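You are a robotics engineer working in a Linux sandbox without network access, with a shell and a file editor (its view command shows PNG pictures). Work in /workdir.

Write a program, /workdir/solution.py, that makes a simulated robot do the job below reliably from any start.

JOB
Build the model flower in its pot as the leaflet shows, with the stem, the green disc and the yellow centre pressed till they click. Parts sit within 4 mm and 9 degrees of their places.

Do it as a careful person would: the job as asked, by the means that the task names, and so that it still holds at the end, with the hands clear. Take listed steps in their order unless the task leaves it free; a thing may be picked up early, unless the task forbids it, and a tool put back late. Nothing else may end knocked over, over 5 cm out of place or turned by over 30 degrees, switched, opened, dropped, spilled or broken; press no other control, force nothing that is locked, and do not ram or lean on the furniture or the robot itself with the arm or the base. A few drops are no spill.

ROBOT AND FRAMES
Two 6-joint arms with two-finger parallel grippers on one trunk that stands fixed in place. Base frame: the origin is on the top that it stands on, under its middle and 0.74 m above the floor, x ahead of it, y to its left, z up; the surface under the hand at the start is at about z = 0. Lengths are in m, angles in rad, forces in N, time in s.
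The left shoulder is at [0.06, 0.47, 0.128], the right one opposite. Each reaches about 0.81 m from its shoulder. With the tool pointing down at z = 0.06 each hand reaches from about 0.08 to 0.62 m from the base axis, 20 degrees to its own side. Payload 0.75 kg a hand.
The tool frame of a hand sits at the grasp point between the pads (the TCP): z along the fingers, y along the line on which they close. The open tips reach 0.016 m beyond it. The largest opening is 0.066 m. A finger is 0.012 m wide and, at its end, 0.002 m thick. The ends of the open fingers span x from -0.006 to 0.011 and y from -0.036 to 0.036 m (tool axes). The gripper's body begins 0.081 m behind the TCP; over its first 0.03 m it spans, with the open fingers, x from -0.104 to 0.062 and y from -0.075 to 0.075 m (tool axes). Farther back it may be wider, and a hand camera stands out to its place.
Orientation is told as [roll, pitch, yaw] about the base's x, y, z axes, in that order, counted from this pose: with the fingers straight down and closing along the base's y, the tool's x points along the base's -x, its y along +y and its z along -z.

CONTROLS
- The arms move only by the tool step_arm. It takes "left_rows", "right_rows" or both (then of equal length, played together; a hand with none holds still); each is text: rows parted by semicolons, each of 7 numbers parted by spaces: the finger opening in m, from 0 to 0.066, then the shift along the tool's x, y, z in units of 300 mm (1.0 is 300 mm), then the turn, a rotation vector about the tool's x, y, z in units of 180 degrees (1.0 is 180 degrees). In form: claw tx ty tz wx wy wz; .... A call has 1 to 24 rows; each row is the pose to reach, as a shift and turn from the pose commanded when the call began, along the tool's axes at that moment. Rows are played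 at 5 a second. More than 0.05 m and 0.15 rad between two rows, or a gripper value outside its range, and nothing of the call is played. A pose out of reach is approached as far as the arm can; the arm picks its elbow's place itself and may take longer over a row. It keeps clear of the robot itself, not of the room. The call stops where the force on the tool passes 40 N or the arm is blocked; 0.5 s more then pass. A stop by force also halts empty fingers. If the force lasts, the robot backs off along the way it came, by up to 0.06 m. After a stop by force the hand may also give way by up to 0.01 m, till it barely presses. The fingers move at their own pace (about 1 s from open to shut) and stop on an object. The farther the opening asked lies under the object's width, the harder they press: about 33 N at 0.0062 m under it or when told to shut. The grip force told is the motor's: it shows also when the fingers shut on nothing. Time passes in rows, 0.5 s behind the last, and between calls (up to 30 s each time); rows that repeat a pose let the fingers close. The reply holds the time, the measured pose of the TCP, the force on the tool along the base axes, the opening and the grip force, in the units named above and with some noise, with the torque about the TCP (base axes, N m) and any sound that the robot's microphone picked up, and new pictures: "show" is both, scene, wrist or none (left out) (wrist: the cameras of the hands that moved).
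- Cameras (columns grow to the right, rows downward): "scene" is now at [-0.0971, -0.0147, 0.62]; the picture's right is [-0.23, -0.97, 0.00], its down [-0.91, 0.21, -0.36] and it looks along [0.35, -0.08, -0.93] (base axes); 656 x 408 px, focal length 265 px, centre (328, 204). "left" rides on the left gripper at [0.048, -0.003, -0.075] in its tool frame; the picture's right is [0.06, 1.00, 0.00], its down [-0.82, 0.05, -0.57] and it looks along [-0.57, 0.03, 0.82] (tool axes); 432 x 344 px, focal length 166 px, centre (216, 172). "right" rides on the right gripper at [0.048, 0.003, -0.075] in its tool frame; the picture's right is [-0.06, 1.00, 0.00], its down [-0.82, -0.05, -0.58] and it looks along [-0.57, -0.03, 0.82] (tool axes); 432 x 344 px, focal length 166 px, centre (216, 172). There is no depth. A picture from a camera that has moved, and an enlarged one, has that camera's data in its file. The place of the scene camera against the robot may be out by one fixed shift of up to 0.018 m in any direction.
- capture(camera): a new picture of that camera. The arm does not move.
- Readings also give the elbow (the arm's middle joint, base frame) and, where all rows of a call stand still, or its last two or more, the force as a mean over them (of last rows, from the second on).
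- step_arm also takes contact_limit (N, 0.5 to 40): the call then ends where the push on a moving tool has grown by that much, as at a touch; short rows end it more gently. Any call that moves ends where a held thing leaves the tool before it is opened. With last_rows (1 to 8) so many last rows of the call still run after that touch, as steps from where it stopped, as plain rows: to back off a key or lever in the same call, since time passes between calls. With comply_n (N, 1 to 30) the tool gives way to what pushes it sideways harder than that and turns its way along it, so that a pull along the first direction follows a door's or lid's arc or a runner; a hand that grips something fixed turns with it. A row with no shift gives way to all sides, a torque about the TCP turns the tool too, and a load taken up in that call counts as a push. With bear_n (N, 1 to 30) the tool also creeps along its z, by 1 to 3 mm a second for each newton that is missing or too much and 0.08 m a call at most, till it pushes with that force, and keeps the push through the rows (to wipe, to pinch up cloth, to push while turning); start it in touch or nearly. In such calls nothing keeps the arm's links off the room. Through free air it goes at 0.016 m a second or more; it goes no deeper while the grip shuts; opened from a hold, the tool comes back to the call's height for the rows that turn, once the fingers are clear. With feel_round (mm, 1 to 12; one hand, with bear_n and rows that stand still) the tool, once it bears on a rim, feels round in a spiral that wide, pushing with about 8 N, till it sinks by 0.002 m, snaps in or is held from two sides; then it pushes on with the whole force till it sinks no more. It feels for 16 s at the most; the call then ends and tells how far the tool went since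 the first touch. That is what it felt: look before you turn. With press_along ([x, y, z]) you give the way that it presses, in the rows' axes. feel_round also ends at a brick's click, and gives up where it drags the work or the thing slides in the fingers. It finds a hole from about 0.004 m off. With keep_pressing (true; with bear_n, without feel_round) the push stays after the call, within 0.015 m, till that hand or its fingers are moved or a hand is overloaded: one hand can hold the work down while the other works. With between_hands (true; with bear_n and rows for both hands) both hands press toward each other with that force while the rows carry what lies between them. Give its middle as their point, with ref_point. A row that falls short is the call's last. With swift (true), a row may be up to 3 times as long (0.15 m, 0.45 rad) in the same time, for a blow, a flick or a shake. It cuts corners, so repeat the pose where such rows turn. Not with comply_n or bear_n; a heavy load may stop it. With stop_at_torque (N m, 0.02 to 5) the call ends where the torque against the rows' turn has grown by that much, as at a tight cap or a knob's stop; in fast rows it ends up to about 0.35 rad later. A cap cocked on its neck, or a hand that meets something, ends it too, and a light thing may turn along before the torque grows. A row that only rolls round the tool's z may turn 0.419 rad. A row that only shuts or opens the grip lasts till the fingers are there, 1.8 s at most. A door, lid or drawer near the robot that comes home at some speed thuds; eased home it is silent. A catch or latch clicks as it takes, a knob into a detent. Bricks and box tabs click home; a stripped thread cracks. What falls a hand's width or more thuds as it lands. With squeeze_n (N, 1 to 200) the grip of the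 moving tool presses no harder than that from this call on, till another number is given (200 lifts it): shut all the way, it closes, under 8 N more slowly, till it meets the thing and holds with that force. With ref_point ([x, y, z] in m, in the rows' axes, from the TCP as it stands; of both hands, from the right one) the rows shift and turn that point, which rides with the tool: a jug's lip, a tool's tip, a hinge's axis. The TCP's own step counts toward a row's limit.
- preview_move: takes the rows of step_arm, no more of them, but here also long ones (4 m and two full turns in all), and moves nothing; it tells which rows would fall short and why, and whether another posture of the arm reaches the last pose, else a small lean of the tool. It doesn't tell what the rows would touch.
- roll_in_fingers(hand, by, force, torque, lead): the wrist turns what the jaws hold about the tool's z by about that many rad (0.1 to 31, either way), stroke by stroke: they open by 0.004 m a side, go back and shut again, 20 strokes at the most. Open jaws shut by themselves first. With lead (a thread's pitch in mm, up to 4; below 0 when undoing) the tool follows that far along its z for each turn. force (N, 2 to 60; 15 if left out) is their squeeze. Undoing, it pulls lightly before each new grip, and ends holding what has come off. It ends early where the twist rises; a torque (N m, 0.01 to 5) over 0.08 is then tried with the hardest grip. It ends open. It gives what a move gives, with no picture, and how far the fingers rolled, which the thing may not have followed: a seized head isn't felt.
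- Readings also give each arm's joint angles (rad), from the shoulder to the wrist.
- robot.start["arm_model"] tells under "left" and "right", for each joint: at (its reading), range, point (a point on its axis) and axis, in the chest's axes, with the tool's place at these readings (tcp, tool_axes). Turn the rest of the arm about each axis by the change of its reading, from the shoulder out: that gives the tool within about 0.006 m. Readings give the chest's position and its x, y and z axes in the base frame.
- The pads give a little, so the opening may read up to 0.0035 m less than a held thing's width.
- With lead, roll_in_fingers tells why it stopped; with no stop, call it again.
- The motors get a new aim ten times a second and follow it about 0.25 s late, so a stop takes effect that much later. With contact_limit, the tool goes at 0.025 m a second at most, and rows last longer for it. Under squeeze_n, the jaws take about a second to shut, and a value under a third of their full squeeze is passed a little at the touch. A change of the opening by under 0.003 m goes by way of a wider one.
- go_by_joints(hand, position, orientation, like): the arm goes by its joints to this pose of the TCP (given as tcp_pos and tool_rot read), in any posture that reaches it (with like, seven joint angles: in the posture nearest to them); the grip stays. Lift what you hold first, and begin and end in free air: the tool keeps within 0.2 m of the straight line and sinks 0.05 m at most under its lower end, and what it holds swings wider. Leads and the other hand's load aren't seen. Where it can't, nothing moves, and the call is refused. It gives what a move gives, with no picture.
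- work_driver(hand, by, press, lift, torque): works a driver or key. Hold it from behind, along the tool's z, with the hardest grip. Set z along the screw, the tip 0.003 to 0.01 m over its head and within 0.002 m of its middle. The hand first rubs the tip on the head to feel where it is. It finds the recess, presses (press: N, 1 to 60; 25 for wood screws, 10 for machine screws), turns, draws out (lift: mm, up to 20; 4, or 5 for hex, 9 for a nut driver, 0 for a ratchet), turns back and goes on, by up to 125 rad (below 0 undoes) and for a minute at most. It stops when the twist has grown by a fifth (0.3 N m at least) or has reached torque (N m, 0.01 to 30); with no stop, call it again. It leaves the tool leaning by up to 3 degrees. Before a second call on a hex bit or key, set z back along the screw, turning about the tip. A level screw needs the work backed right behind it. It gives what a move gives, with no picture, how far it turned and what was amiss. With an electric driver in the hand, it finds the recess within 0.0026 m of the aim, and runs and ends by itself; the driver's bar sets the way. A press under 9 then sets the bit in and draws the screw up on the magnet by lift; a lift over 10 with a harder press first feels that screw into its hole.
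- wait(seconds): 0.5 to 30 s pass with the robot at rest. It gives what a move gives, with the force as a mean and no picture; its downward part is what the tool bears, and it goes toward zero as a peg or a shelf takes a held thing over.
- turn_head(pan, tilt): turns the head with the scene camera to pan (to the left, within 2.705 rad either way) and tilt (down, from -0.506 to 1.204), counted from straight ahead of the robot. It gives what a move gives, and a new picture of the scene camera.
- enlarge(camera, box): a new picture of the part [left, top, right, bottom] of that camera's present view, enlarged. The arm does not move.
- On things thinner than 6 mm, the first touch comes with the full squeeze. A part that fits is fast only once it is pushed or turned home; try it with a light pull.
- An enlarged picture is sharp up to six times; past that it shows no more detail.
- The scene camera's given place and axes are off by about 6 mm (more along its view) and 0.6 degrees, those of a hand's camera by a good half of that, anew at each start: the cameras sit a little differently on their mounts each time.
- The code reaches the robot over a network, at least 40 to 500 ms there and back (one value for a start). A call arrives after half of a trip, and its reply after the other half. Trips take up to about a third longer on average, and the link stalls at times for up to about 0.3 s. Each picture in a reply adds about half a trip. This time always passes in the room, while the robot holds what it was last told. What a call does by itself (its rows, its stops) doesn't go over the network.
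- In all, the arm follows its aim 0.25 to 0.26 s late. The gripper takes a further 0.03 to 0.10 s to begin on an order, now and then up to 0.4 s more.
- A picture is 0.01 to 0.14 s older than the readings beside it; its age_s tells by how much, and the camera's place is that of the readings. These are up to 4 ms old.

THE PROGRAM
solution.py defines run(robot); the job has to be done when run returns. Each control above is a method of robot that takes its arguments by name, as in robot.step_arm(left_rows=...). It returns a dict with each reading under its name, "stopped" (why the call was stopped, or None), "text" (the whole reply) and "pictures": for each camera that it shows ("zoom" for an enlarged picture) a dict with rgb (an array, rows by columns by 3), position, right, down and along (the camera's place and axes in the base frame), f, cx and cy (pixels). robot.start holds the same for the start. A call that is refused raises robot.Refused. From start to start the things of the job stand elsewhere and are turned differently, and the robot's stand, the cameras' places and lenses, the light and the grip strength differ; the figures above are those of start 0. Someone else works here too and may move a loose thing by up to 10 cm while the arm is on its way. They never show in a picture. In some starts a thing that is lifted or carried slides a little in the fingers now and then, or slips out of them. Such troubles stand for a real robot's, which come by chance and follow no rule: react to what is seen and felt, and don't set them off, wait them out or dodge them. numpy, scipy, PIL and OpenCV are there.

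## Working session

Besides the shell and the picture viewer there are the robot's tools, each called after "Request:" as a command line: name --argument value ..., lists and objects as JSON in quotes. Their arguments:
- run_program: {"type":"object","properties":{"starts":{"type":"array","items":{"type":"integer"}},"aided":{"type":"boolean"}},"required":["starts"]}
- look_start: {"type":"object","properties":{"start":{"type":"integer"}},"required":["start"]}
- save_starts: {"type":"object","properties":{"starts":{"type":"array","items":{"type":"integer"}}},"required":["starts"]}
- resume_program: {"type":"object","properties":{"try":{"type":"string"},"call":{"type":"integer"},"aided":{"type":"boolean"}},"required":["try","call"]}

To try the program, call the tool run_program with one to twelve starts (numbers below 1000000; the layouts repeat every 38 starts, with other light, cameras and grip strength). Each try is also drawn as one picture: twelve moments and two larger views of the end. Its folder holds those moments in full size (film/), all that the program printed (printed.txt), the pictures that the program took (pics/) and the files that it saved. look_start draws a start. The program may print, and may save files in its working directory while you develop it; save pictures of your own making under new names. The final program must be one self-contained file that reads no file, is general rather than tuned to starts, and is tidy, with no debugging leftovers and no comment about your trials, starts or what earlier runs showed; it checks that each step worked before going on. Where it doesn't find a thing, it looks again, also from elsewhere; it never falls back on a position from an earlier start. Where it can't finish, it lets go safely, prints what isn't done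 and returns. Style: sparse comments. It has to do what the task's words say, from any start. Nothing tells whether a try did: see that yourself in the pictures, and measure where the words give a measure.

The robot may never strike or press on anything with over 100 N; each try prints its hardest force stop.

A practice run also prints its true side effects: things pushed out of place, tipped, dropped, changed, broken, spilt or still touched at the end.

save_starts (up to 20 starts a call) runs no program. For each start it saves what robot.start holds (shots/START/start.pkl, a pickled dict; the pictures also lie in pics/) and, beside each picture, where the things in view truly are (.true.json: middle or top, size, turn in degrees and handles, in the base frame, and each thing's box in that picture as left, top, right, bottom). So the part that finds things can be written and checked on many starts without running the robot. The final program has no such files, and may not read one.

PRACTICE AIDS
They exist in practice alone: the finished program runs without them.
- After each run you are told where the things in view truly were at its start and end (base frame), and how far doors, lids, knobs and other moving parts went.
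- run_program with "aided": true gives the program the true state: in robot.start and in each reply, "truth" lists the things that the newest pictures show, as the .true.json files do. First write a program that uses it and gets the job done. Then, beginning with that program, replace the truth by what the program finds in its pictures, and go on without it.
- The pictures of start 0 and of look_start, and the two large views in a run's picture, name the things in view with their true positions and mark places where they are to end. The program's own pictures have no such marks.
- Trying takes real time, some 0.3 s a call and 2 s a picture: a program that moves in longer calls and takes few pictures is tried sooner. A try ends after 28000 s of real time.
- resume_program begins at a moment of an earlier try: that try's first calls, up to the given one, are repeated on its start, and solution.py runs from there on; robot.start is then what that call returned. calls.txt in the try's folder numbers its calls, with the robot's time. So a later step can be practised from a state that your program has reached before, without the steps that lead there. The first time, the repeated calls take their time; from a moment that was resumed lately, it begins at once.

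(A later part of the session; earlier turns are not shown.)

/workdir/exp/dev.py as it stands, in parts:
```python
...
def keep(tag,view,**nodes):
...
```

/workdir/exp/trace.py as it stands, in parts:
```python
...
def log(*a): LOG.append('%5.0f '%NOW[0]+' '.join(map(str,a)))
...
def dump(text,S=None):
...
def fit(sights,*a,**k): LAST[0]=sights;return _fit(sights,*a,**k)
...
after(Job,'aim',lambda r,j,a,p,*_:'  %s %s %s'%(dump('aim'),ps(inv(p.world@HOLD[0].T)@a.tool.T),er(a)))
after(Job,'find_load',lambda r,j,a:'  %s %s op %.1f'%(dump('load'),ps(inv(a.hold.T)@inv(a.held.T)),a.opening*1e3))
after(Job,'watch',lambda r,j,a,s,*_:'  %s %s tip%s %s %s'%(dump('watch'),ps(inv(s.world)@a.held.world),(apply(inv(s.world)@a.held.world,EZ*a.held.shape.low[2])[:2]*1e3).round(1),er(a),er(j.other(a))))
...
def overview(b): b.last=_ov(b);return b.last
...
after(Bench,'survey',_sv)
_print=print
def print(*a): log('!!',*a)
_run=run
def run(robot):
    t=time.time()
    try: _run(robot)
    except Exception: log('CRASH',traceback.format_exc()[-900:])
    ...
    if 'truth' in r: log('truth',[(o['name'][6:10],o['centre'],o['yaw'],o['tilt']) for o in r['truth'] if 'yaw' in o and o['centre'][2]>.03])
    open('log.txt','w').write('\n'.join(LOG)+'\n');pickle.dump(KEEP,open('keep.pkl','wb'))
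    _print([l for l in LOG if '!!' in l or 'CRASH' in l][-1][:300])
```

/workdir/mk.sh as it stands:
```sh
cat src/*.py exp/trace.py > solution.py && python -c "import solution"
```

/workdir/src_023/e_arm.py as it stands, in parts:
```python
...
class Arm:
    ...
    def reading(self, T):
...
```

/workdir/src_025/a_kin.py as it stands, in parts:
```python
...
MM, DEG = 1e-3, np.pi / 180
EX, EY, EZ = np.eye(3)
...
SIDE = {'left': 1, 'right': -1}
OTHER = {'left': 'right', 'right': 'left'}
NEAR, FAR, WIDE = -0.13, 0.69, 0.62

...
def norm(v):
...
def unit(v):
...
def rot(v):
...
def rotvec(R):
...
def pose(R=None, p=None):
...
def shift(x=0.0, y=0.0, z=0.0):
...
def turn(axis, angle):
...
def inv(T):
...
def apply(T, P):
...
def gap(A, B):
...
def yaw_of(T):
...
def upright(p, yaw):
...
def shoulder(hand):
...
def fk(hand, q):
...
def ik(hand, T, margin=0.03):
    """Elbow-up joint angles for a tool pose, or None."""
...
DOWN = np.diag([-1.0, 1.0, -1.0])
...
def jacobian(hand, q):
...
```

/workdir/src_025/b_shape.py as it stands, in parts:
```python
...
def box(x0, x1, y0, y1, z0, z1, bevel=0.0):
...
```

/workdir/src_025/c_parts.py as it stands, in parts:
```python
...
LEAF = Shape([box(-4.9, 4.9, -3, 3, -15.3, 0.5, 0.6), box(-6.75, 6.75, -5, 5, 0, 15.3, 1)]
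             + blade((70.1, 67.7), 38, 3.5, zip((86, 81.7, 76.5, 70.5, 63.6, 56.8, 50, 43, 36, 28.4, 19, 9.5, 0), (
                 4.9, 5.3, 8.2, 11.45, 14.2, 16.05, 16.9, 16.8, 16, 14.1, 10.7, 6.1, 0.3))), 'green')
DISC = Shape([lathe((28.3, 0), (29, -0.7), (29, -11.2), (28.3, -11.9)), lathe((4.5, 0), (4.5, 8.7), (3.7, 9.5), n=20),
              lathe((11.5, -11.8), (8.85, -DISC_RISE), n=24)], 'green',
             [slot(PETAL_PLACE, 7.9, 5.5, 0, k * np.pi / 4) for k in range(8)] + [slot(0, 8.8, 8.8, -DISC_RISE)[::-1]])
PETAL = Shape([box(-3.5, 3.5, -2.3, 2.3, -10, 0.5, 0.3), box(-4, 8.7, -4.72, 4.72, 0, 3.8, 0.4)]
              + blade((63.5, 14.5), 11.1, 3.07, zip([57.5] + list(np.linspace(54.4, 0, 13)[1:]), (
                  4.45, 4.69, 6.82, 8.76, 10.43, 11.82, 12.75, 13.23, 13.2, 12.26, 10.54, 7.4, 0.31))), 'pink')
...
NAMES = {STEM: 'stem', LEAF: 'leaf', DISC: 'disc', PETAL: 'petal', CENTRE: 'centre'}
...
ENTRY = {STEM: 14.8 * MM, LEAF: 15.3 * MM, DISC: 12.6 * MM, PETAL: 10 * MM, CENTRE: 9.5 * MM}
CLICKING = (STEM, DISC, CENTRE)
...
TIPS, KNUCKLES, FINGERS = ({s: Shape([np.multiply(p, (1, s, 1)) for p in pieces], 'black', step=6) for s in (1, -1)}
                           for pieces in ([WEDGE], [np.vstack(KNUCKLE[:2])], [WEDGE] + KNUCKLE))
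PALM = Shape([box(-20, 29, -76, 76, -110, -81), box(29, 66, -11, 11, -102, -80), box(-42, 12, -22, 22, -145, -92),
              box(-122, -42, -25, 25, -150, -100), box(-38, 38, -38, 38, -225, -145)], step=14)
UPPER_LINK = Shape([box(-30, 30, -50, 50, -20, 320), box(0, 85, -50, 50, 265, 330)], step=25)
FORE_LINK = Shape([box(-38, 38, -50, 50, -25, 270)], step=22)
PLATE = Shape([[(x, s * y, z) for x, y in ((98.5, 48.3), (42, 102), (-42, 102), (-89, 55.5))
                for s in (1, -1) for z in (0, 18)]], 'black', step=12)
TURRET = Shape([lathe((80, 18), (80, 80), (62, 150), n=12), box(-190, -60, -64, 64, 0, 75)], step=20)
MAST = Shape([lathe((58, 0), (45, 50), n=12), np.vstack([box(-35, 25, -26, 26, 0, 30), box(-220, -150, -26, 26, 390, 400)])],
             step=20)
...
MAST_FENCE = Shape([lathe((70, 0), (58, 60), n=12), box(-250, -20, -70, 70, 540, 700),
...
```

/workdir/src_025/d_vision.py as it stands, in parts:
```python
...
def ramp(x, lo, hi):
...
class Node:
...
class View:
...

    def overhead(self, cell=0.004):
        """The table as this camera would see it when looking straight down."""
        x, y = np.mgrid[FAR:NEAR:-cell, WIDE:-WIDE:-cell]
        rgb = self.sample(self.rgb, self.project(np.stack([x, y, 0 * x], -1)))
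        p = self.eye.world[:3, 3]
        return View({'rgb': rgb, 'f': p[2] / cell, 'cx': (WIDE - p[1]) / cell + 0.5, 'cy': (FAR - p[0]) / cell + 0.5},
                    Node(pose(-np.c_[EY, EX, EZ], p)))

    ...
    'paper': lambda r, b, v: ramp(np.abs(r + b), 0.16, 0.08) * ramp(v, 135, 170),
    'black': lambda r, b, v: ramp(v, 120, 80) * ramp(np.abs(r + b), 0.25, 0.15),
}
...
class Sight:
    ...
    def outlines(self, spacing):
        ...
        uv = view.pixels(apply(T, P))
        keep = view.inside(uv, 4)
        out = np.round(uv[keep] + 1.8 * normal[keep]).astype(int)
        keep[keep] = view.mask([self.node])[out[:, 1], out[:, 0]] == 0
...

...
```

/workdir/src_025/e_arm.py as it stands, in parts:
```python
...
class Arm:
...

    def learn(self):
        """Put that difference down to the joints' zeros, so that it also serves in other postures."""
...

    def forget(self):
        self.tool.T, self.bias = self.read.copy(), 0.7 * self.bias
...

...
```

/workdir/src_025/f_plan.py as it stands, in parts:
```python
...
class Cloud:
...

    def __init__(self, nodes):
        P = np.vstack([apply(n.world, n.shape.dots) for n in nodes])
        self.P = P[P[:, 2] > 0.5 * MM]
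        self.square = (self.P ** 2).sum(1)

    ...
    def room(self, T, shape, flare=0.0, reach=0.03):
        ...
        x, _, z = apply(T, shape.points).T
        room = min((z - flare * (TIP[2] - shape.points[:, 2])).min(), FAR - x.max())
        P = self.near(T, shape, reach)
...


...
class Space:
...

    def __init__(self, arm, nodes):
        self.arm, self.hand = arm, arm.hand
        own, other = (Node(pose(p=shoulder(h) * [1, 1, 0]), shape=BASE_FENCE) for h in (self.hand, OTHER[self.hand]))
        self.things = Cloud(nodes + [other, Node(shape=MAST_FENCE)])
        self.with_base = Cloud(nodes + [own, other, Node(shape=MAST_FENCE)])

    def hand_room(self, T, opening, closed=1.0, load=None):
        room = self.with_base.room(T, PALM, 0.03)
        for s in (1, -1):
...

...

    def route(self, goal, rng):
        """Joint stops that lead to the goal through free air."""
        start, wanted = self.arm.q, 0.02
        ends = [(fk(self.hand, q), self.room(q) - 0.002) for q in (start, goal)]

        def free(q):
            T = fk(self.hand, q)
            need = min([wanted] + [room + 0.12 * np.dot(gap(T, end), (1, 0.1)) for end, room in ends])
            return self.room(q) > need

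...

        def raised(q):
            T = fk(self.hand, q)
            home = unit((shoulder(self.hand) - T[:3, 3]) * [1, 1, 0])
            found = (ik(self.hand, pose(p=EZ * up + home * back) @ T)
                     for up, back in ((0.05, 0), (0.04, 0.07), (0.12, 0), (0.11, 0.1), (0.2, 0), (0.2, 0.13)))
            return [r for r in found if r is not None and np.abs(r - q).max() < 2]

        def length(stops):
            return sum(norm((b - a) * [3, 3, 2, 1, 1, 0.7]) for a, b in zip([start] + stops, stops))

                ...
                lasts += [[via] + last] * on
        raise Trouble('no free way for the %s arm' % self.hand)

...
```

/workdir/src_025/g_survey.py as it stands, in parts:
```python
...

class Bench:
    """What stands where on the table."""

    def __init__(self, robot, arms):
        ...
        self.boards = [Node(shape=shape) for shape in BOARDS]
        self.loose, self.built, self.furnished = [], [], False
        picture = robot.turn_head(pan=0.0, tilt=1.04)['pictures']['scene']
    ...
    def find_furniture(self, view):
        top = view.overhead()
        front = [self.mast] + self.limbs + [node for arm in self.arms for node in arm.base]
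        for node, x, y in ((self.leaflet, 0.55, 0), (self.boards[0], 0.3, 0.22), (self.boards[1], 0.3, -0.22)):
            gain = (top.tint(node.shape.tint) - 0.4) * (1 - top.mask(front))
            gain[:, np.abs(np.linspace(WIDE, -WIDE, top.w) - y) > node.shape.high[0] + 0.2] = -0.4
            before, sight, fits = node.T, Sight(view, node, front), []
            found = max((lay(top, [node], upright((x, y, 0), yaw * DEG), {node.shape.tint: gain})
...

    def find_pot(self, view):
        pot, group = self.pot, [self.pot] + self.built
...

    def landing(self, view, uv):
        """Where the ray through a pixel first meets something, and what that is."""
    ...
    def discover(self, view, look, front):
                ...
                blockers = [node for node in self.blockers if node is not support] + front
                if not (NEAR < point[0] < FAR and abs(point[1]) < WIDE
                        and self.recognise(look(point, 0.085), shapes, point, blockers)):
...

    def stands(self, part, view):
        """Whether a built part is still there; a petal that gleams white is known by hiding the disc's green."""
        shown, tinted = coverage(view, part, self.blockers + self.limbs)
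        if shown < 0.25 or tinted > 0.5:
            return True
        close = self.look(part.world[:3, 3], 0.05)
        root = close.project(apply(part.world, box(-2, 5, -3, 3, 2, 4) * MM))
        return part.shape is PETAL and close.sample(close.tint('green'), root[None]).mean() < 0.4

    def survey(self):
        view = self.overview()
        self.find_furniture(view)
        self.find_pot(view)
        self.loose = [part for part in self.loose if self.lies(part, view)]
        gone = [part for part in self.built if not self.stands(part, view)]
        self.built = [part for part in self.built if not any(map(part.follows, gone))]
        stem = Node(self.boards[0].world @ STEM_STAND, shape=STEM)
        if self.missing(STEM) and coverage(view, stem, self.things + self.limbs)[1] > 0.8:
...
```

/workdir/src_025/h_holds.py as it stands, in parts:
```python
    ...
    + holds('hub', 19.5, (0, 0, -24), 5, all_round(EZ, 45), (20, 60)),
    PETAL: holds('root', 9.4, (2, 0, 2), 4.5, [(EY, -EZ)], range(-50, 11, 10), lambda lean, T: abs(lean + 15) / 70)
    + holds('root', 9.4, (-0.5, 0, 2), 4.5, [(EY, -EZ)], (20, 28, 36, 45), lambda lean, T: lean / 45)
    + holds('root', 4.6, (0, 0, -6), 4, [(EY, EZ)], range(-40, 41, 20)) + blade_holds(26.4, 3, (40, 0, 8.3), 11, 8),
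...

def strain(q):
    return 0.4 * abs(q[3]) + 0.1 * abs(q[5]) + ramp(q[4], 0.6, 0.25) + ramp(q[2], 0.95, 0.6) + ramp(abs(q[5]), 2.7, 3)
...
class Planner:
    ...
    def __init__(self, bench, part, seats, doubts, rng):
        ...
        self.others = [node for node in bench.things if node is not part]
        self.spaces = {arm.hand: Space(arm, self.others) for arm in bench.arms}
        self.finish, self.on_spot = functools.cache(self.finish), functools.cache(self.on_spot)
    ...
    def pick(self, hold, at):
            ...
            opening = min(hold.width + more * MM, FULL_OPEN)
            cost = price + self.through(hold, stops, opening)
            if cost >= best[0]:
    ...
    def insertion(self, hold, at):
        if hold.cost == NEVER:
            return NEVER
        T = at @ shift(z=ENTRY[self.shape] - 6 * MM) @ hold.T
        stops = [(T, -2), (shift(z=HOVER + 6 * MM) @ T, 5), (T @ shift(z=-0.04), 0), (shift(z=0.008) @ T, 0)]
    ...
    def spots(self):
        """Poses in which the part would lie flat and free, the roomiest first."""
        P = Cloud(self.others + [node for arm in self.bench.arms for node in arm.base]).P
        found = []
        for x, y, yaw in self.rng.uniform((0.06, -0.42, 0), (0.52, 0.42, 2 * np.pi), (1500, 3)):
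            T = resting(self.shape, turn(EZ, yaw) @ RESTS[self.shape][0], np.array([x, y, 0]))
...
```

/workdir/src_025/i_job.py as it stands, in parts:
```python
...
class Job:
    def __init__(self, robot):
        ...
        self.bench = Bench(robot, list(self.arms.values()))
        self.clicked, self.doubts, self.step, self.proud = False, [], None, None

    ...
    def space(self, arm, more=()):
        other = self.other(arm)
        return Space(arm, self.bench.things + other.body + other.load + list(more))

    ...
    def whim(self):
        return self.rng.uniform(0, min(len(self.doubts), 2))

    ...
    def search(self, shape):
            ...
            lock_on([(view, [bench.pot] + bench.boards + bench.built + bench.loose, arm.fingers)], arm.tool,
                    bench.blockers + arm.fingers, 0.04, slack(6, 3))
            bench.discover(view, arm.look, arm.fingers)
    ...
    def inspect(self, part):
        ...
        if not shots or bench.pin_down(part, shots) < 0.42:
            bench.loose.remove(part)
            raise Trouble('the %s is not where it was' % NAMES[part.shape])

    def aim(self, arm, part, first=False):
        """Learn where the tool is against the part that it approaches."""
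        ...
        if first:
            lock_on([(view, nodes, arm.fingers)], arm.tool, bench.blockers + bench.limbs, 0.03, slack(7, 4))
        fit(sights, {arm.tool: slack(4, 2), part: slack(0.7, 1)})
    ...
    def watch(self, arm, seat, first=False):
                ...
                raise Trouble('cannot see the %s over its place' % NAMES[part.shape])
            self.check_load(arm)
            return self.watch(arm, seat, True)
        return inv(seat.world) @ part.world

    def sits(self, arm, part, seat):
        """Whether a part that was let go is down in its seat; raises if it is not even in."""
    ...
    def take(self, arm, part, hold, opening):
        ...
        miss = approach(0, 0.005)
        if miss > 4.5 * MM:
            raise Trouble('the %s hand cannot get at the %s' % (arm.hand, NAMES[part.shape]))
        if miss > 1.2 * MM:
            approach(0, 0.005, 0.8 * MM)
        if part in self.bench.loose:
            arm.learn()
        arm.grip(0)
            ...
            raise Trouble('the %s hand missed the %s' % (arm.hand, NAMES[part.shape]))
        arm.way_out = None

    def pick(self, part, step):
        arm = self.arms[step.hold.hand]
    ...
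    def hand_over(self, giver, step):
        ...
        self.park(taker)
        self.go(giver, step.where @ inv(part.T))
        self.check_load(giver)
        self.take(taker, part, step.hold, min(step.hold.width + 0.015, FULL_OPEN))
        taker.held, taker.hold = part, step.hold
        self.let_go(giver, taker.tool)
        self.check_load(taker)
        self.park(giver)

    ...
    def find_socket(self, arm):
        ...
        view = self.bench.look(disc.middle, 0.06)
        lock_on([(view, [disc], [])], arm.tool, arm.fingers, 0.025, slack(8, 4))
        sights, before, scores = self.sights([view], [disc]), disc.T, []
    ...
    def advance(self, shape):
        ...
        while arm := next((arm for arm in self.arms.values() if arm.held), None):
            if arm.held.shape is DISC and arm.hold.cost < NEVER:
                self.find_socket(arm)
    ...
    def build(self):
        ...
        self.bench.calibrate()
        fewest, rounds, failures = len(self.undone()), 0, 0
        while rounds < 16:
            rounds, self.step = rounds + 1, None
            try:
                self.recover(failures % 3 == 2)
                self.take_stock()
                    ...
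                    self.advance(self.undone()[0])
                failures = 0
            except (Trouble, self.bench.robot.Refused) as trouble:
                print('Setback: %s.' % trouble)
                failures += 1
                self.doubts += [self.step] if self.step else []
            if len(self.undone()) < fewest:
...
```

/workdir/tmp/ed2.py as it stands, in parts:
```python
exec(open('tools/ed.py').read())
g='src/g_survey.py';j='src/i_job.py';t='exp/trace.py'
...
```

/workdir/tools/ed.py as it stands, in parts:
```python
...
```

View /workdir/tmp/a.png

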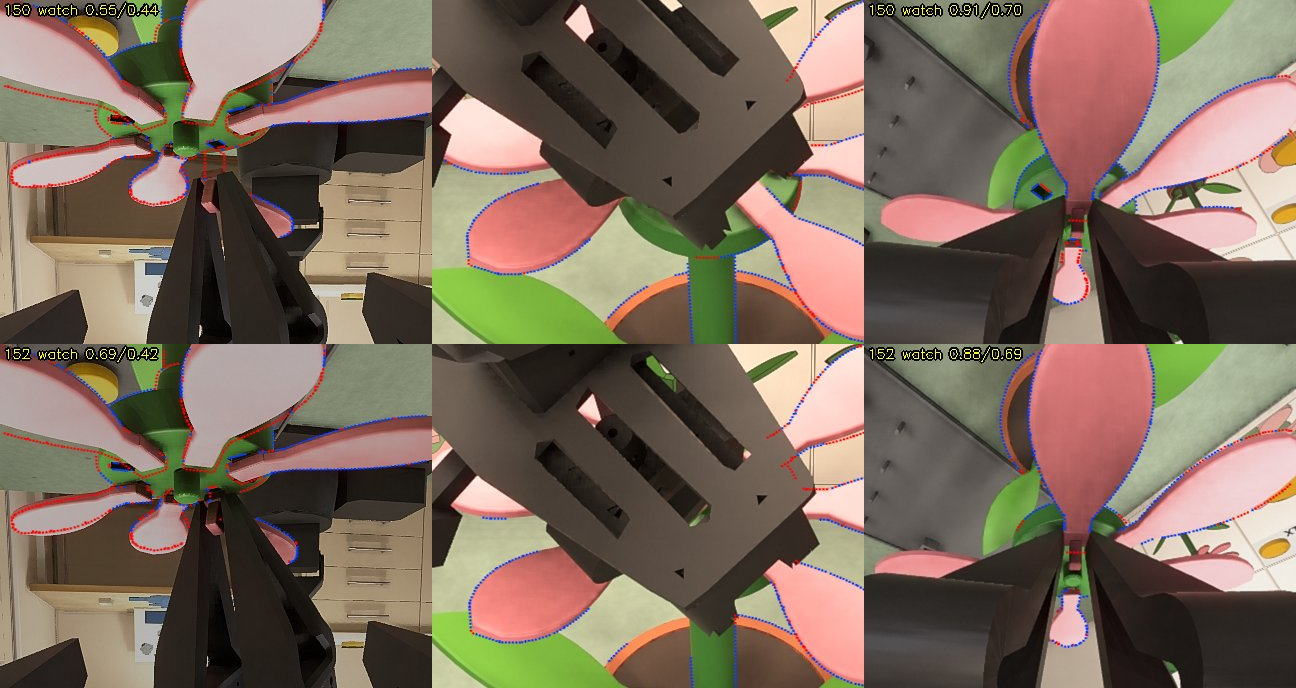

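```bash
cd /workdir; cat > tmp/ed3.py <<'E'
exec(open('tools/ed.py').read())
a,d,e,f,g,h,j=['src/'+n+'.py' for n in 'a_kin d_vision e_arm f_plan g_survey h_holds i_job'.split()]
sub(a,"NEAR, FAR, WIDE = -0.13, 0.69, 0.62","NEAR, FAR, WIDE = -0.14, 0.82, 0.62")
# vision
sub(d,"""        keep = view.inside(uv, 4)
        out""","""        keep = view.inside(uv, 4) & (apply(T, P)[:, 2] > 0.035)
        out""")
sub(d,"""    'black': lambda""","""    'table': lambda r, b, v: ramp(np.median(r + b) - r - b, -0.22, -0.14),
    'black': lambda""")
sub(d,"def overhead(self, cell=0.004):","def overhead(self):")
sub(d,"np.mgrid[FAR:NEAR:-cell, WIDE:-WIDE:-cell]","GRID")
sub(d,"'f': p[2] / cell, 'cx': (WIDE - p[1]) / cell + 0.5, 'cy': (FAR - p[0]) / cell + 0.5}","'f': p[2] / CELL, 'cx': (WIDE - p[1]) / CELL + 0.5, 'cy': (FAR - p[0]) / CELL + 0.5}")
sub(a,"NEAR, FAR, WIDE = -0.14, 0.82, 0.62","NEAR, FAR, WIDE, CELL = -0.14, 0.82, 0.62, 0.004\nGRID = np.mgrid[FAR:NEAR:-CELL, WIDE:-WIDE:-CELL]")
# arm
between(e,"    def learn(self):","    def forget(self):",'''    def spread(self):
        """The covariance of the tool's true pose about its reading."""
        J = jacobian(self.hand, self.q)
        return J @ self.unsure @ J.T + np.diag(np.repeat([2 * MM, 0.6 * DEG], 3) ** 2)

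    def trust(self):
        """That covariance as a prior's weights."""
        return np.linalg.inv(np.linalg.cholesky(self.spread())) @ np.kron(np.eye(2), self.read[:3, :3])

    def learn(self):
        """Put the difference down to the joints' zeros, so that it also serves in other postures."""
        J, weight = jacobian(self.hand, self.q), np.linalg.inv(self.spread())
        error = np.r_[self.offset, rotvec(self.twist)]
        gain = self.unsure @ J.T @ weight / max(error @ weight @ error / 20, 1.2)
        self.unsure = self.unsure - gain @ J @ self.unsure + np.eye(6) * (0.03 * DEG) ** 2
        self.zero, self.q = self.zero + gain @ error, self.q + gain @ error
        self.read = fk(self.hand, self.q)
        self.adopt()

''')
# space
sub(f,"""    def __init__(self, nodes):
        P = np.vstack([apply(n.world, n.shape.dots) for n in nodes])
        self.P = P[P[:, 2] > 0.5 * MM]
""","""    def __init__(self, nodes, wall):
        P = np.vstack([apply(n.world, n.shape.dots) for n in nodes])
        self.P, self.wall = P[P[:, 2] > 0.5 * MM], wall
""")
sub(f,"FAR - x.max())","self.wall - 0.025 - x.max())")
sub(f,"def __init__(self, arm, nodes):","def __init__(self, arm, nodes, wall):")
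sub(f,"Cloud(nodes + [other, Node(shape=MAST_FENCE)])","Cloud(nodes + [other, Node(shape=MAST_FENCE)], wall)")
sub(f,"Cloud(nodes + [own, other, Node(shape=MAST_FENCE)])","Cloud(nodes + [own, other, Node(shape=MAST_FENCE)], wall)")
sub(f,"room(T, PALM, 0.03)","room(T, PALM, 0.065)")
between(f,"        def raised(q):","        def length(stops):",'''        def raised(q):
            T = fk(self.hand, q)
            home = unit((shoulder(self.hand) - T[:3, 3]) * [1, 1, 0])
            ways = [EZ * up + home * back for up, back in ((0.05, 0), (0.12, 0), (0.11, 0.1), (0.2, 0), (0.2, 0.13))]
            ways += [EZ * 0.06 + rot(EZ * a * DEG) @ home * 0.06 for a in range(0, 360, 60)]
            found = (ik(self.hand, pose(p=way) @ T) for way in ways)
            return [r for r in found if r is not None and np.abs(r - q).max() < 2]

''')
sub(f,"    def route(self, goal, rng):","    def route(self, goal, rng, wanted=0.02):")
sub(f,"        start, wanted = self.arm.q, 0.02\n","        start = self.arm.q\n")
sub(f,"room + 0.12 * np.dot(","room + 6 * wanted * np.dot(")
sub(f,"""        raise Trouble('no free way""","""        if wanted > 0.015:
            return self.route(goal, rng, wanted / 2)
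        raise Trouble('no free way""")
# survey
sub(g,"self.loose, self.built, self.furnished = [], [], False","self.loose, self.built, self.furnished, self.wall = [], [], False, FAR")
sub(g,"""        top = view.overhead()
        front = [self.mast]""","""        top = view.overhead()
        self.wall = GRID[0][np.argmin(np.cumsum(top.tint('table').mean(1) - 0.25)), 0]
        front = [self.mast]""")
sub(g,"""            gain = (top.tint(node.shape.tint) - 0.4) * (1 - top.mask(front))
            gain[:, np.abs(np.linspace(WIDE, -WIDE, top.w) - y) > node.shape.high[0] + 0.2] = -0.4
""","""            gain = (top.tint(node.shape.tint) - 0.4) * (1 - top.mask(front)) * (GRID[0] < self.wall - 0.015)
            gain[np.abs(GRID[1] - y) > node.shape.high[0] + 0.2] = -0.4
""")
sub(g,"((self.leaflet, 0.55, 0),","((self.leaflet, self.wall - 0.12, 0),")
between(g,"    def find_pot(self, view):","    def landing(self",'''    def match_pot(self, view):
        sights = [Sight(view, node, self.blockers + self.limbs) for node in [self.pot] + self.built]
        fit(sights, {self.pot: LEVEL})
        holes = np.concatenate([[tally(sights, 2)] * 20] + [m for sight in sights for m in sight.matches(2)[1:]])
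        return (tally(sights, 2) + holes.mean()) / 2, self.pot.T

    def find_pot(self, view):
        pot, group, top = self.pot, [self.pot] + self.built, view.overhead()
        match, before = self.match_pot(self.look(pot.middle + EZ * 0.05, 0.13))
        if match > 0.65:
            return
        gain = top.tint('clay') - 0.25 * (1 - np.maximum(top.tint('green'), top.tint('pink')))
        for _ in range(2):
            pot.T = lay(top, [pot], pot.T, {'clay': gain * (1 - top.mask([self.leaflet])) * (GRID[0] < self.wall)})[1]
        close = self.look(pot.middle + EZ * 0.05, 0.13)
        small = close.shrunk(2)
        gains = {node.shape.tint: small.tint(node.shape.tint) - 0.4 for node in group}
        gains['holes'] = 2 * small.hollows(15 * MM * small.scale(pot))
        pot.T = max([lay(small, group, T, gains) for T in [pot.T @ turn(EZ, a * DEG) for a in range(0, 360, 6)]],
                    key=lambda t: t[0])[1]
        match, pot.T = max((match + 0.08, before), self.match_pot(close), key=lambda m: m[0])
        if match < 0.3:
            raise Trouble('the pot is not in view')

''')
sub(g,"NEAR < point[0] < FAR and","NEAR < point[0] < self.wall and")
between(g,"    def stands(self, part, view):","        stem = Node(",'''    def stands(self, part, view):
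        """Whether a leaf or petal is still in; a blade may gleam white, so its root decides."""
        shown, tinted = coverage(view, part, self.blockers + self.limbs)
        root = apply(part.world, box(-2, 5, -3, 3, 3, 4) * MM)
        others = [node for node in self.blockers + self.limbs if node is not part]
        if part.shape in CLICKING or shown < 0.25 or tinted > 0.5 or hidden(view.eye.world[:3, 3], root, others).any():
            return True
        close = self.look(root[0], 0.05)
        return (close.sample(close.tint('green'), close.project(root)[None]).mean() > 0.4) == (part.shape is LEAF)

    def survey(self):
        view = self.overview()
        self.find_furniture(view)
        self.find_pot(view)
        self.loose = [part for part in self.loose if self.lies(part, view)]
        self.built = [part for part in self.built if self.stands(part, view)]
''')
# holds
sub(h,"Space(arm, self.others)","Space(arm, self.others, bench.wall)")
sub(h,"for node in arm.base]).P","for node in arm.base], self.bench.wall).P")
sub(h,"(0.52, 0.42, 2 * np.pi)","(self.bench.wall - 0.2, 0.42, 2 * np.pi)")
sub(h,"(2, 0, 2), 4.5,","(2, 0, 2), 3.6,")
sub(h,"(-0.5, 0, 2), 4.5,","(-0.5, 0, 2), 3.6,")
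sub(h,"""def strain(q):""",'''def shortfall(T, width):
    """How far the fingertips of a tool at T reach below a part's shoulder, and so keep it from its seat."""
    return max(0, *(-lowest(T @ shift(y=s * width / 2), TIPS[s]) for s in (1, -1)))


def strain(q):''')
sub(h,"""        if hold.cost == NEVER:
            return NEVER
""","""        if hold.cost == NEVER or (self.shape is PETAL and shortfall(hold.T, hold.width) > ENTRY[PETAL] - 4.4 * MM):
            return NEVER
""")
sub(h,"cost = price + self.through(hold, stops, opening)","cost = price + 6 * T[2, 1] ** 2 + self.through(hold, stops, opening)")
# job
sub(j,"other.load + list(more))","other.load + list(more), self.bench.wall)")
sub(j,"self.clicked, self.doubts, self.step, self.proud = False, [], None, None","self.clicked, self.doubts, self.step, self.proud, self.failures = False, [], None, None, 0")
sub(j,"min(len(self.doubts), 2))","min(self.failures + len(self.doubts), 4))")
sub(j,"""        fewest, rounds, failures = len(self.undone()), 0, 0
""","""        fewest, rounds = len(self.undone()), 0
""")
sub(j,"self.recover(failures % 3 == 2)","self.recover(self.failures % 3 == 2)")
sub(j,"                failures = 0\n","                self.failures = 0\n")
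sub(j,"                failures += 1\n","                self.failures += 1\n")
sub(j,"bench.blockers + arm.fingers, 0.04, slack(6, 3))","bench.blockers + arm.fingers, 0.03, arm.trust())")
sub(j,"""            bench.loose.remove(part)
            raise Trouble('the %s is not where it was' % NAMES[part.shape])

    def aim""","""            bench.loose = [node for node in bench.loose if norm(node.middle - marks.mean(0)) > 0.08 and node is not part]
            raise Trouble('the %s is not where it was' % NAMES[part.shape])

    def refit(self, sights, free, arms, reaches):
        \"\"\"Fit the free nodes together with the arms' tools, which stay near their readings.\"\"\"
        pot = self.bench.pot
        prior = {pot: upright(pot.T[:3, 3] * [1, 1, 0], yaw_of(pot.T)), **{arm.tool: arm.read for arm in arms}}
        fit(sights, {**free, **{arm.tool: arm.trust() for arm in arms}}, reaches, prior)
        for arm in arms:
            arm.adopt()

    def aim""")
between(j,"            lock_on([(view, nodes, arm.fingers)]","    def sits(self",'''            lock_on([(view, nodes, arm.fingers)], arm.tool, bench.blockers + bench.limbs, 0.03, 0.5 * arm.trust())
        weights = slack(2, 3) if part is self.other(arm).held else slack(1, 0.4)
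        self.refit(sights, {part: weights}, [arm], (10, 6, 4, 3))
        if tally(sights) < 0.4:
            raise Trouble('the %s is not where it was' % NAMES[part.shape])

    def find_load(self, arm, views=None):
        """See how the part sits in the fingers; gives whether that was made out."""
        part = arm.held
        if arm.opening < 0.8 * MM:
            raise Trouble('the %s slipped out' % NAMES[part.shape])
        views = views or [eye.look(part.middle, part.shape.radius + 0.02) for eye in (arm, self.bench)]
        sights = self.sights(views, [part])
        unknown = best = 0.33, part.T, arm.tool.T
        for axis, angle in [(EY, 0)] + [(axis, s * angle) for axis, angle in SLIPS for s in (1, -1)]:
            part.T, arm.tool.T = pose(p=TIP) @ turn(axis, angle * DEG) @ pose(p=-TIP) @ unknown[1], unknown[2]
            self.refit(sights, {part: slack(3, 4)}, [arm], (24, 14, 8, 5, 3))
            best = max(best, (tally(sights) - abs(angle) ** 0.5 / 60, part.T, arm.tool.T), key=lambda b: b[0])
            if best[0] > 0.7:
                break
        _, part.T, arm.tool.T = best
        arm.adopt()
        return best is not unknown

    def check_load(self, arm):
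        name = NAMES[arm.held.shape]
        if not self.find_load(arm):
            self.lay_aside(arm)
            raise Trouble('the %s sat badly in the fingers' % name)

    def views_of(self, arm, part, point, radius):
        both = norm(part.middle - point) / 2 + max(part.shape.radius, 0.04)
        return [self.other(arm).look(point, radius), self.bench.look(point, radius),
                arm.look((part.middle + point) / 2, both)]

    def adjust(self, views, part, seat, weights):
        """Fit the part, what it goes into and the hands to all the pictures at once; gives whether they agree."""
        pot = self.bench.pot
        landmarks = [node for node in self.bench.built if node.shape is not LEAF and node is not part] + [pot]
        own, marks = self.sights(views, [part]), [self.sights([view], landmarks) for view in views]
        free = {seat.parent: slack([0.3, 0.3, 1], [0.3, 0.3, 1]), pot: slack([1.5, 1.5, 0.7], [0.3, 0.3, 1]),
                part: weights, **{node: slack(0.3, 1) for node in landmarks if node.shape is PETAL}}
        self.refit(own + sum(marks, []), free, self.bench.arms, (16, 10, 6, 4, 3))
        return (tally(own) > 0.4 and max(sight.score() for sight in own[:2]) > 0.4
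                and all(tally(group) > 0.3 or edge_count(group) < 40 for group in marks[::2]))

    def watch(self, arm, seat, first=False):
        """Where the held part is against its seat, from the other hand's, the scene and its own camera."""
        part, other, bench = arm.held, self.other(arm), self.bench
        point = seat.world[:3, 3] + EZ * (MOUTH[part.shape][0] + (0.025 if first else 0.01))
        views = self.views_of(arm, part, point, 0.1 if first else 0.06)
        if not first:
            return inv(seat.world) @ part.world if self.adjust(views, part, seat, slack(2, 3)) else self.watch(arm, seat, True)
        blockers, flower = bench.blockers + bench.limbs, bench.built[::-1] + [bench.pot]
        alike = [node for node in bench.built + bench.loose if node.shape.tint == part.shape.tint]
        fit(self.sights(views[2:], [part]), {part: slack(3, 2)}, (20, 12, 6, 3))
        lock_on([(views[0], flower, other.fingers + arm.fingers + [part])], other.tool, blockers, 0.035, 0.5 * other.trust())
        lock_on([(view, [part], arm.fingers + alike) for view in views[:2]] + [(views[2], flower, arm.fingers + [part])],
                arm.tool, blockers, 0.02, 0.5 * arm.trust())
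        if not (self.adjust(views, part, seat, slack(2, 3))
                or self.find_load(arm, views) and self.adjust(views, part, seat, slack(2, 3))):
            raise Trouble('cannot see the %s over its place' % NAMES[part.shape])
        return inv(seat.world) @ part.world

''')
sub(j,"""        if miss > 4.5 * MM:
            raise Trouble('the %s hand cannot get at the %s' % (arm.hand, NAMES[part.shape]))
        if miss > 1.2 * MM:
            approach(0, 0.005, 0.8 * MM)
        if part in self.bench.loose:
""","""        if 1.2 * MM < miss < 6 * MM:
            miss = approach(0, 0.005, 0.8 * MM)
        if miss > 6 * MM:
            raise Trouble('the %s hand cannot get at the %s' % (arm.hand, NAMES[part.shape]))
        if miss < 2 * MM and part in self.bench.loose:
""")
sub(j,"""        self.go(giver, step.where @ inv(part.T))
        self.check_load(giver)
""","""        self.go(giver, step.where @ inv(part.T))
        planned = part.T
        self.check_load(giver)
        if max(np.divide(gap(planned, part.T), (7 * MM, 10 * DEG))) > 1:
            raise Trouble('the %s turned in the fingers' % NAMES[part.shape])
""")
sub(j,"""        self.check_load(arm)
        self.watch(arm, seat, True)
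""","""        self.watch(arm, seat, True)
""")
sub(j,"0.025, slack(8, 4))","0.025, 0.3 * arm.trust())")
sub(j,"""        arm.way_out = None
        self.check_load(arm)
""","""        arm.way_out = None
""")
sub(j,"""        self.check_load(taker)
""","")
sub(j,"""            if arm.held.shape is DISC and""","""            self.check_load(arm)
            if arm.held.shape is DISC and""")
# trace: snapshots
t='exp/trace.py'
sub(t,"_print=print",'''import io
SNAP=[];PIC=[0];ROBOT=[None]
SHAPES=ALLS+[PALM,UPPER_LINK,FORE_LINK,PLATE,TURRET,MAST,FINGERS[1],FINGERS[-1]]
_vi=View.__init__
def vinit(s,p,e): _vi(s,p,e);s.index=p.get('index')
View.__init__=vinit
View.__getstate__=lambda s:{**s.__dict__,'rgb':None,'maps':{}}
class PK(pickle.Pickler):
    def persistent_id(s,o):
        if o is ROBOT[0]: return 'robot'
        if isinstance(o,Shape): return SHAPES.index(o)
        if isinstance(o,type) and o.__name__ in ('Job','Arm','Bench','Node','View','Hold','Step'): return o.__name__
def snap(cls,name):
    g=getattr(cls,name)
    def w(*a,**k):
        try: b=io.BytesIO();PK(b).dump(a);SNAP.append((name,_n[0]+1,PIC[0],b.getvalue()))
        except Exception: log(traceback.format_exc()[-300:])
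        return g(*a,**k)
    setattr(cls,name,w)
for _c,_m in ((Job,'aim'),(Job,'find_load'),(Job,'watch'),(Job,'sits'),(Bench,'pin_down'),(Bench,'survey')): snap(_c,_m)
class Counted:
    def __init__(s,r): s.r=r;s.start=r.start;s.Refused=r.Refused
    def __getattr__(s,n):
        def f(**k):
            r=getattr(s.r,n)(**k)
            for p in (r.get('pictures') or {}).values(): p['index']=PIC[0];PIC[0]+=1
            return r
        return f
_print=print''')
sub(t,"    try: _run(robot)","    ROBOT[0]=Counted(robot)\n    try: _run(ROBOT[0])")
sub(t,"pickle.dump(KEEP,open('keep.pkl','wb'))","pickle.dump(KEEP,open('keep.pkl','wb'));pickle.dump(SNAP,open('snap.pkl','wb'))")
sub(t,"lambda r,j,a:'  %s %s op","lambda r,j,a,*_:'  %s %s op")
E
python3 tmp/ed3.py; sh mk.sh; cat > tmp/t4.py <<'E'
exec(open('tools/offline.py').read())
class PR(FR):
    def __init__(s,run,st):
        FR.__init__(s,st);s.F=sorted(glob.glob('runs/%s_start%d/pics/*.png'%(run,st)),key=lambda f:int(os.path.basename(f).split('_')[0]))[3:];s.i=0
    def nxt(s,k): s.i+=1;return {'pictures':{k:loadpic(s.F[s.i-1])}}
    def turn_head(s,**k): return s.nxt('scene')
    def capture(s,camera): return s.nxt(camera)
    def enlarge(s,camera,box): return s.nxt('zoom')
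for st in map(int,sys.argv[1:]):
    r=PR('025',st);j=Job(r);b=j.bench
    for a in j.arms.values(): setq(a,ik(a.hand,pose(DOWN,(0.28,0.52*SIDE[a.hand],0.28))))
    r.i=5;b.calibrate()
    K=pickle.load(open('runs/025_start%d/keep.pkl'%st,'rb'));S=[i for i,f in enumerate(r.F) if f.endswith('scene.png')][2:]
    out=[]
    for (n,L),i in list(zip(K,S))[:17]:
        if not r.F[i+3].endswith('zoom.png'): continue
        jj=job_at('025',st,n).bench;b.built=jj.built;b.pot=jj.pot;b.loose=jj.loose
        v=View(loadpic(r.F[i+3]),b.scene.eye);T=b.pot.T;m=b.match_pot(v)[0]
        b.pot.T=T@turn(EZ,.4);m2=b.match_pot(v)[0]
        b.pot.T=upright((.1,.3,0),0);b.look=lambda *a:v
        try: b.find_pot(View(loadpic(r.F[i]),b.scene.eye));d=gap(T,b.pot.T)
        except Trouble: d=(1,1)
        out.append('%d:%.0f/%.0f%s'%(len(b.built),m*100,m2*100,'' if d[0]<.004 and d[1]<.1 else '(%.0f,%.0f)'%(d[0]*1e3,d[1]/DEG)))
    print(st,'wall %.3f leaflet %s'%(b.wall,b.leaflet.T[:2,3]),' '.join(out),flush=True)
E
export OMP_NUM_THREADS=1 OPENBLAS_NUM_THREADS=1; (python3 tmp/t4.py 0 1 2 4 5 > tmp/o1.txt 2>&1 &); python3 tmp/t4.py 6 8 9 10 11; sleep 15; cat tmp/o1.txt
```

```text
6 wall 0.820 leaflet [0.689 0.009] 0:89/49(1000,57) 1:91/48(1000,57) 1:92/48(1000,57) 1:92/48(1000,57) 2:89/41(1000,57) 3:88/43(1000,57) 4:85/19(1000,57) 5:84/18(1000,57) 6:81/17(1000,57) 7:78/17(1000,57) 8:77/17(1000,57) 9:80/15(1000,57) 9:80/15(1000,57) 9:82/16(1000,57) 9:81/16(1000,57) 9:81/16(1000,57) 9:81/16(1000,57)
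8 wall 0.820 leaflet [0.684 0.043] 0:90/53 1:83/52 1:90/58 1:90/58 2:88/43 2:88/44 3:84/48 4:93/26 5:94/26 6:92/24 7:86/25 8:88/26 9:89/26 9:89/26 10:86/24 10:87/24 10:87/23
9 wall 0.820 leaflet [ 0.689 -0.078] 0:88/49(1000,57) 1:75/48(1000,57) 1:74/48(1000,57) 1:75/50(1000,57) 2:76/40(1000,57) 2:76/40(1000,57) 3:75/43(1000,57) 4:94/24(1000,57) 5:92/25(1000,57) 6:92/27(1000,57) 7:91/26(1000,57) 8:89/23(1000,57) 9:87/23(1000,57) 10:86/25(1000,57) 11:80/26(1000,57) 11:81/26(1000,57) 11:81/27(1000,57)
10 wall 0.820 leaflet [0.677 0.063] 0:88/52(1000,57) 1:86/46(1000,57) 1:85/45(1000,57) 1:85/45(1000,57) 1:85/45(1000,57) 1:85/45(1000,57) 1:85/45(1000,57) 2:87/40(1000,57) 2:88/40(1000,57) 2:87/40(1000,57) 2:87/40(1000,57) 2:88/40(1000,57) 2:88/40(1000,57) 3:82/47(1000,57) 4:92/21(1000,57) 5:90/19(1000,57) 6:88/21(1000,57)
11 wall 0.820 leaflet [ 0.677 -0.038] 0:88/52 1:89/48(1,180)
0 wall 0.820 leaflet [0.686 0.054] 0:87/47 1:88/46(1,180) 2:87/36 2:87/36 2:88/36 3:86/40(1,179) 4:93/21(1,179) 5:92/21 6:91/24 7:92/25 7:91/25 7:92/24 8:89/26 9:90/25 10:87/30 11:86/22 11:87/22
1 wall 0.820 leaflet [ 0.683 -0.058] 0:89/49 1:92/48(1,180) 2:90/44 2:90/44(1000,57) 2:90/44 2:92/41 2:90/42(1000,57) 2:90/42 2:90/43 3:89/42(1000,57) 4:87/20(1000,57) 5:91/19(1000,57) 6:86/20(1000,57) 7:86/21(1000,57) 8:85/20(1000,57) 9:76/18(1000,57) 9:89/24(1000,57)
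2 wall 0.820 leaflet [ 0.679 -0.127] 0:90/51(1000,57) 1:91/48(1000,57) 2:88/42(1000,57) 2:87/42(1000,57)
4 wall 0.820 leaflet [ 0.683 -0.113] 0:22/28(1000,57) 0:87/45(1000,57) 1:88/43(1000,57) 2:88/35(1000,57) 2:86/33(1000,57) 3:87/37(1000,57) 4:87/19(1000,57) 4:92/19(1000,57) 4:93/19(1000,57) 5:85/20(1000,57) 6:86/18(1000,57) 7:88/16(1000,57) 8:88/17(1000,57) 9:88/17(1000,57) 10:85/19(1000,57) 11:79/22(1000,57) 11:80/21(1000,57)
```

```bash
cd /workdir; cat > tmp/w2.py <<'E'
exec(open('tools/lib.py').read())
for st in (0,4,6):
    p=loadpic(sorted(glob.glob('runs/025_start%d/pics/0*scene.png'%st))[2]);v=View(p,Node(camera_pose(p)));top=v.overhead()
    r,g,b=cv2.split(top.rgb);R=np.log((r+6)/(g+6));B=np.log((b+6)/(g+6))
    print(top.rgb.shape,np.median(R),np.median(B));print(np.median(R,1)[:80:6]);print(np.median(B,1)[:80:6]);print(top.tint('table').mean(1)[:80:6])
E
python3 tmp/w2.py; grep -n 'wall' src/g_survey.py
```

```text
(240, 310, 3) -0.08104552 -0.13390502
[ 0.018  0.014  0.014 -0.033 -0.095 -0.093 -0.094 -0.094 -0.096 -0.097 -0.097 -0.094 -0.095 -0.101]
[-0.051 -0.029 -0.029 -0.083 -0.132 -0.132 -0.133 -0.141 -0.141 -0.14  -0.14  -0.138 -0.135 -0.149]
[0.3   0.312 0.337 0.655 0.664 0.67  0.652 0.723 0.792 0.734 0.688 0.702 0.824 0.947]
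(240, 310, 3) 0.034602363 -0.047332868
[ 0.048  0.047  0.049  0.048  0.05   0.051  0.052  0.055  0.057  0.057  0.051 -0.066 -0.067 -0.065]
[-0.003 -0.004 -0.003 -0.004 -0.009 -0.011 -0.01  -0.01  -0.011 -0.015 -0.037 -0.106 -0.11  -0.11 ]
[0.999 0.977 0.986 1.    0.948 0.979 0.973 0.919 0.914 0.92  0.926 0.965 0.979 0.967]
(240, 310, 3) 0.01645213 -0.2003842
[ 0.125  0.128  0.128  0.128  0.128  0.131  0.13   0.128  0.114  0.    -0.004 -0.004 -0.006 -0.007]
[-0.138 -0.143 -0.155 -0.153 -0.153 -0.152 -0.155 -0.151 -0.162 -0.236 -0.242 -0.24  -0.236 -0.237]
[0.963 0.976 0.978 0.968 0.904 0.909 0.918 0.92  0.95  1.    0.958 0.964 0.928 0.921]
79:        self.loose, self.built, self.furnished, self.wall = [], [], False, FAR
115:        self.wall = GRID[0][np.argmin(np.cumsum(top.tint('table').mean(1) - 0.25)), 0]
117:        for node, x, y in ((self.leaflet, self.wall - 0.12, 0), (self.boards[0], 0.3, 0.22), (self.boards[1], 0.3, -0.22)):
118:            gain = (top.tint(node.shape.tint) - 0.4) * (1 - top.mask(front)) * (GRID[0] < self.wall - 0.015)
147:            pot.T = lay(top, [pot], pot.T, {'clay': gain * (1 - top.mask([self.leaflet])) * (GRID[0] < self.wall)})[1]
209:                if not (NEAR < point[0] < self.wall and abs(point[1]) < WIDE
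```

```bash
cd /workdir; cat > tmp/ed4.py <<'E'
exec(open('tools/ed.py').read())
a,d,e,f,g,h,j=['src/'+n+'.py' for n in 'a_kin d_vision e_arm f_plan g_survey h_holds i_job'.split()]
sub(d,"    'table': lambda r, b, v: ramp(np.median(r + b) - r - b, -0.22, -0.14),\n","")
sub(g,"GRID[0][np.argmin(np.cumsum(top.tint('table').mean(1) - 0.25)), 0]","far_edge(top)")
sub(g,"class Bench:",'''def far_edge(top):
    """How far ahead the green table ends at the wall."""
    green = np.log(top.rgb + 6) @ [-1, 2, -1]
    level = np.percentile(green, 80)
    table = green > level - max((level - np.median(green[0])) / 2, 0.07)
    return GRID[0, np.argmin(np.cumsum(table.mean(1) - 0.25)), 0]


class Bench:''')
E
python3 tmp/ed4.py; cat > tmp/w3.py <<'E'
exec(open('tools/lib.py').read())
o=[]
for st in range(38):
    p=pickle.load(open('shots/%d/start.pkl'%st,'rb'))['pictures']['scene'];o.append(round(far_edge(View(p,Node(camera_pose(p))).overhead())*1e3))
print(o)
E
python3 tmp/w3.py; export OMP_NUM_THREADS=1 OPENBLAS_NUM_THREADS=1; (python3 tmp/t4.py 0 1 2 4 5 > tmp/o1.txt 2>&1 &); python3 tmp/t4.py 6 8 9 10 11 | sed 's/ [0-9]*:[0-9]*\/[0-9]*//g'; sleep 5; cat tmp/o1.txt| sed 's/ [0-9]*:[0-9]*\/[0-9]*//g'
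```

```text
[756, 744, 740, 704, 576, 720, 624, 728, 736, 680, 744, 728, 704, 744, 688, 720, 740, 736, 680, 668, 728, 640, 688, 732, 764, 664, 740, 744, 712, 720, 688, 736, 736, 764, 732, 692, 740, 704]
6 wall 0.624 leaflet [0.504 0.067](1,180)(1,180)(1,180)(0,180)
8 wall 0.720 leaflet [0.601 0.034](1,180)
9 wall 0.672 leaflet [0.541 0.013](0,180)
10 wall 0.724 leaflet [0.607 0.059](1000,57)(1000,57)(1000,57)(1000,57)(1000,57)(1000,57)(1000,57)(1000,57)(1000,57)(1000,57)(1000,57)(1000,57)(1000,57)(1000,57)(1000,57)(1000,57)(1000,57)
11 wall 0.724 leaflet [ 0.609 -0.05 ](1,180)
0 wall 0.724 leaflet [0.608 0.053](1,180)(1,179)(1,179)
1 wall 0.724 leaflet [ 0.6   -0.031](1,180)(1000,57)(1000,57)(1000,57)(1000,57)(1000,57)(1000,57)(1000,57)(1000,57)(1000,57)(1000,57)
2 wall 0.728 leaflet [ 0.589 -0.081](1000,57)(1000,57)(1000,57)(1000,57)
4 wall 0.572 leaflet [ 0.451 -0.03 ](1000,57)(1,180)(2,180)
```

```bash
cd /workdir; cat > tmp/w2.py <<'E'
exec(open('tools/lib.py').read())
A=[]
for st,k in ((10,2),(2,5),(1,14)):
    p=loadpic(sorted(glob.glob('runs/025_start%d/pics/*scene.png'%st),key=lambda f:int(os.path.basename(f).split('_')[0]))[k]);v=View(p,Node(camera_pose(p)));top=v.overhead()
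    A.append(np.vstack([top.rgb,255*np.dstack([top.tint('clay'),top.tint('green'),top.tint('pink')])]))
save('tmp/a.png',np.hstack(A).astype('u1'))
E
rm -f tmp/a.png; python3 tmp/w2.py
```

```text
(no output)
```

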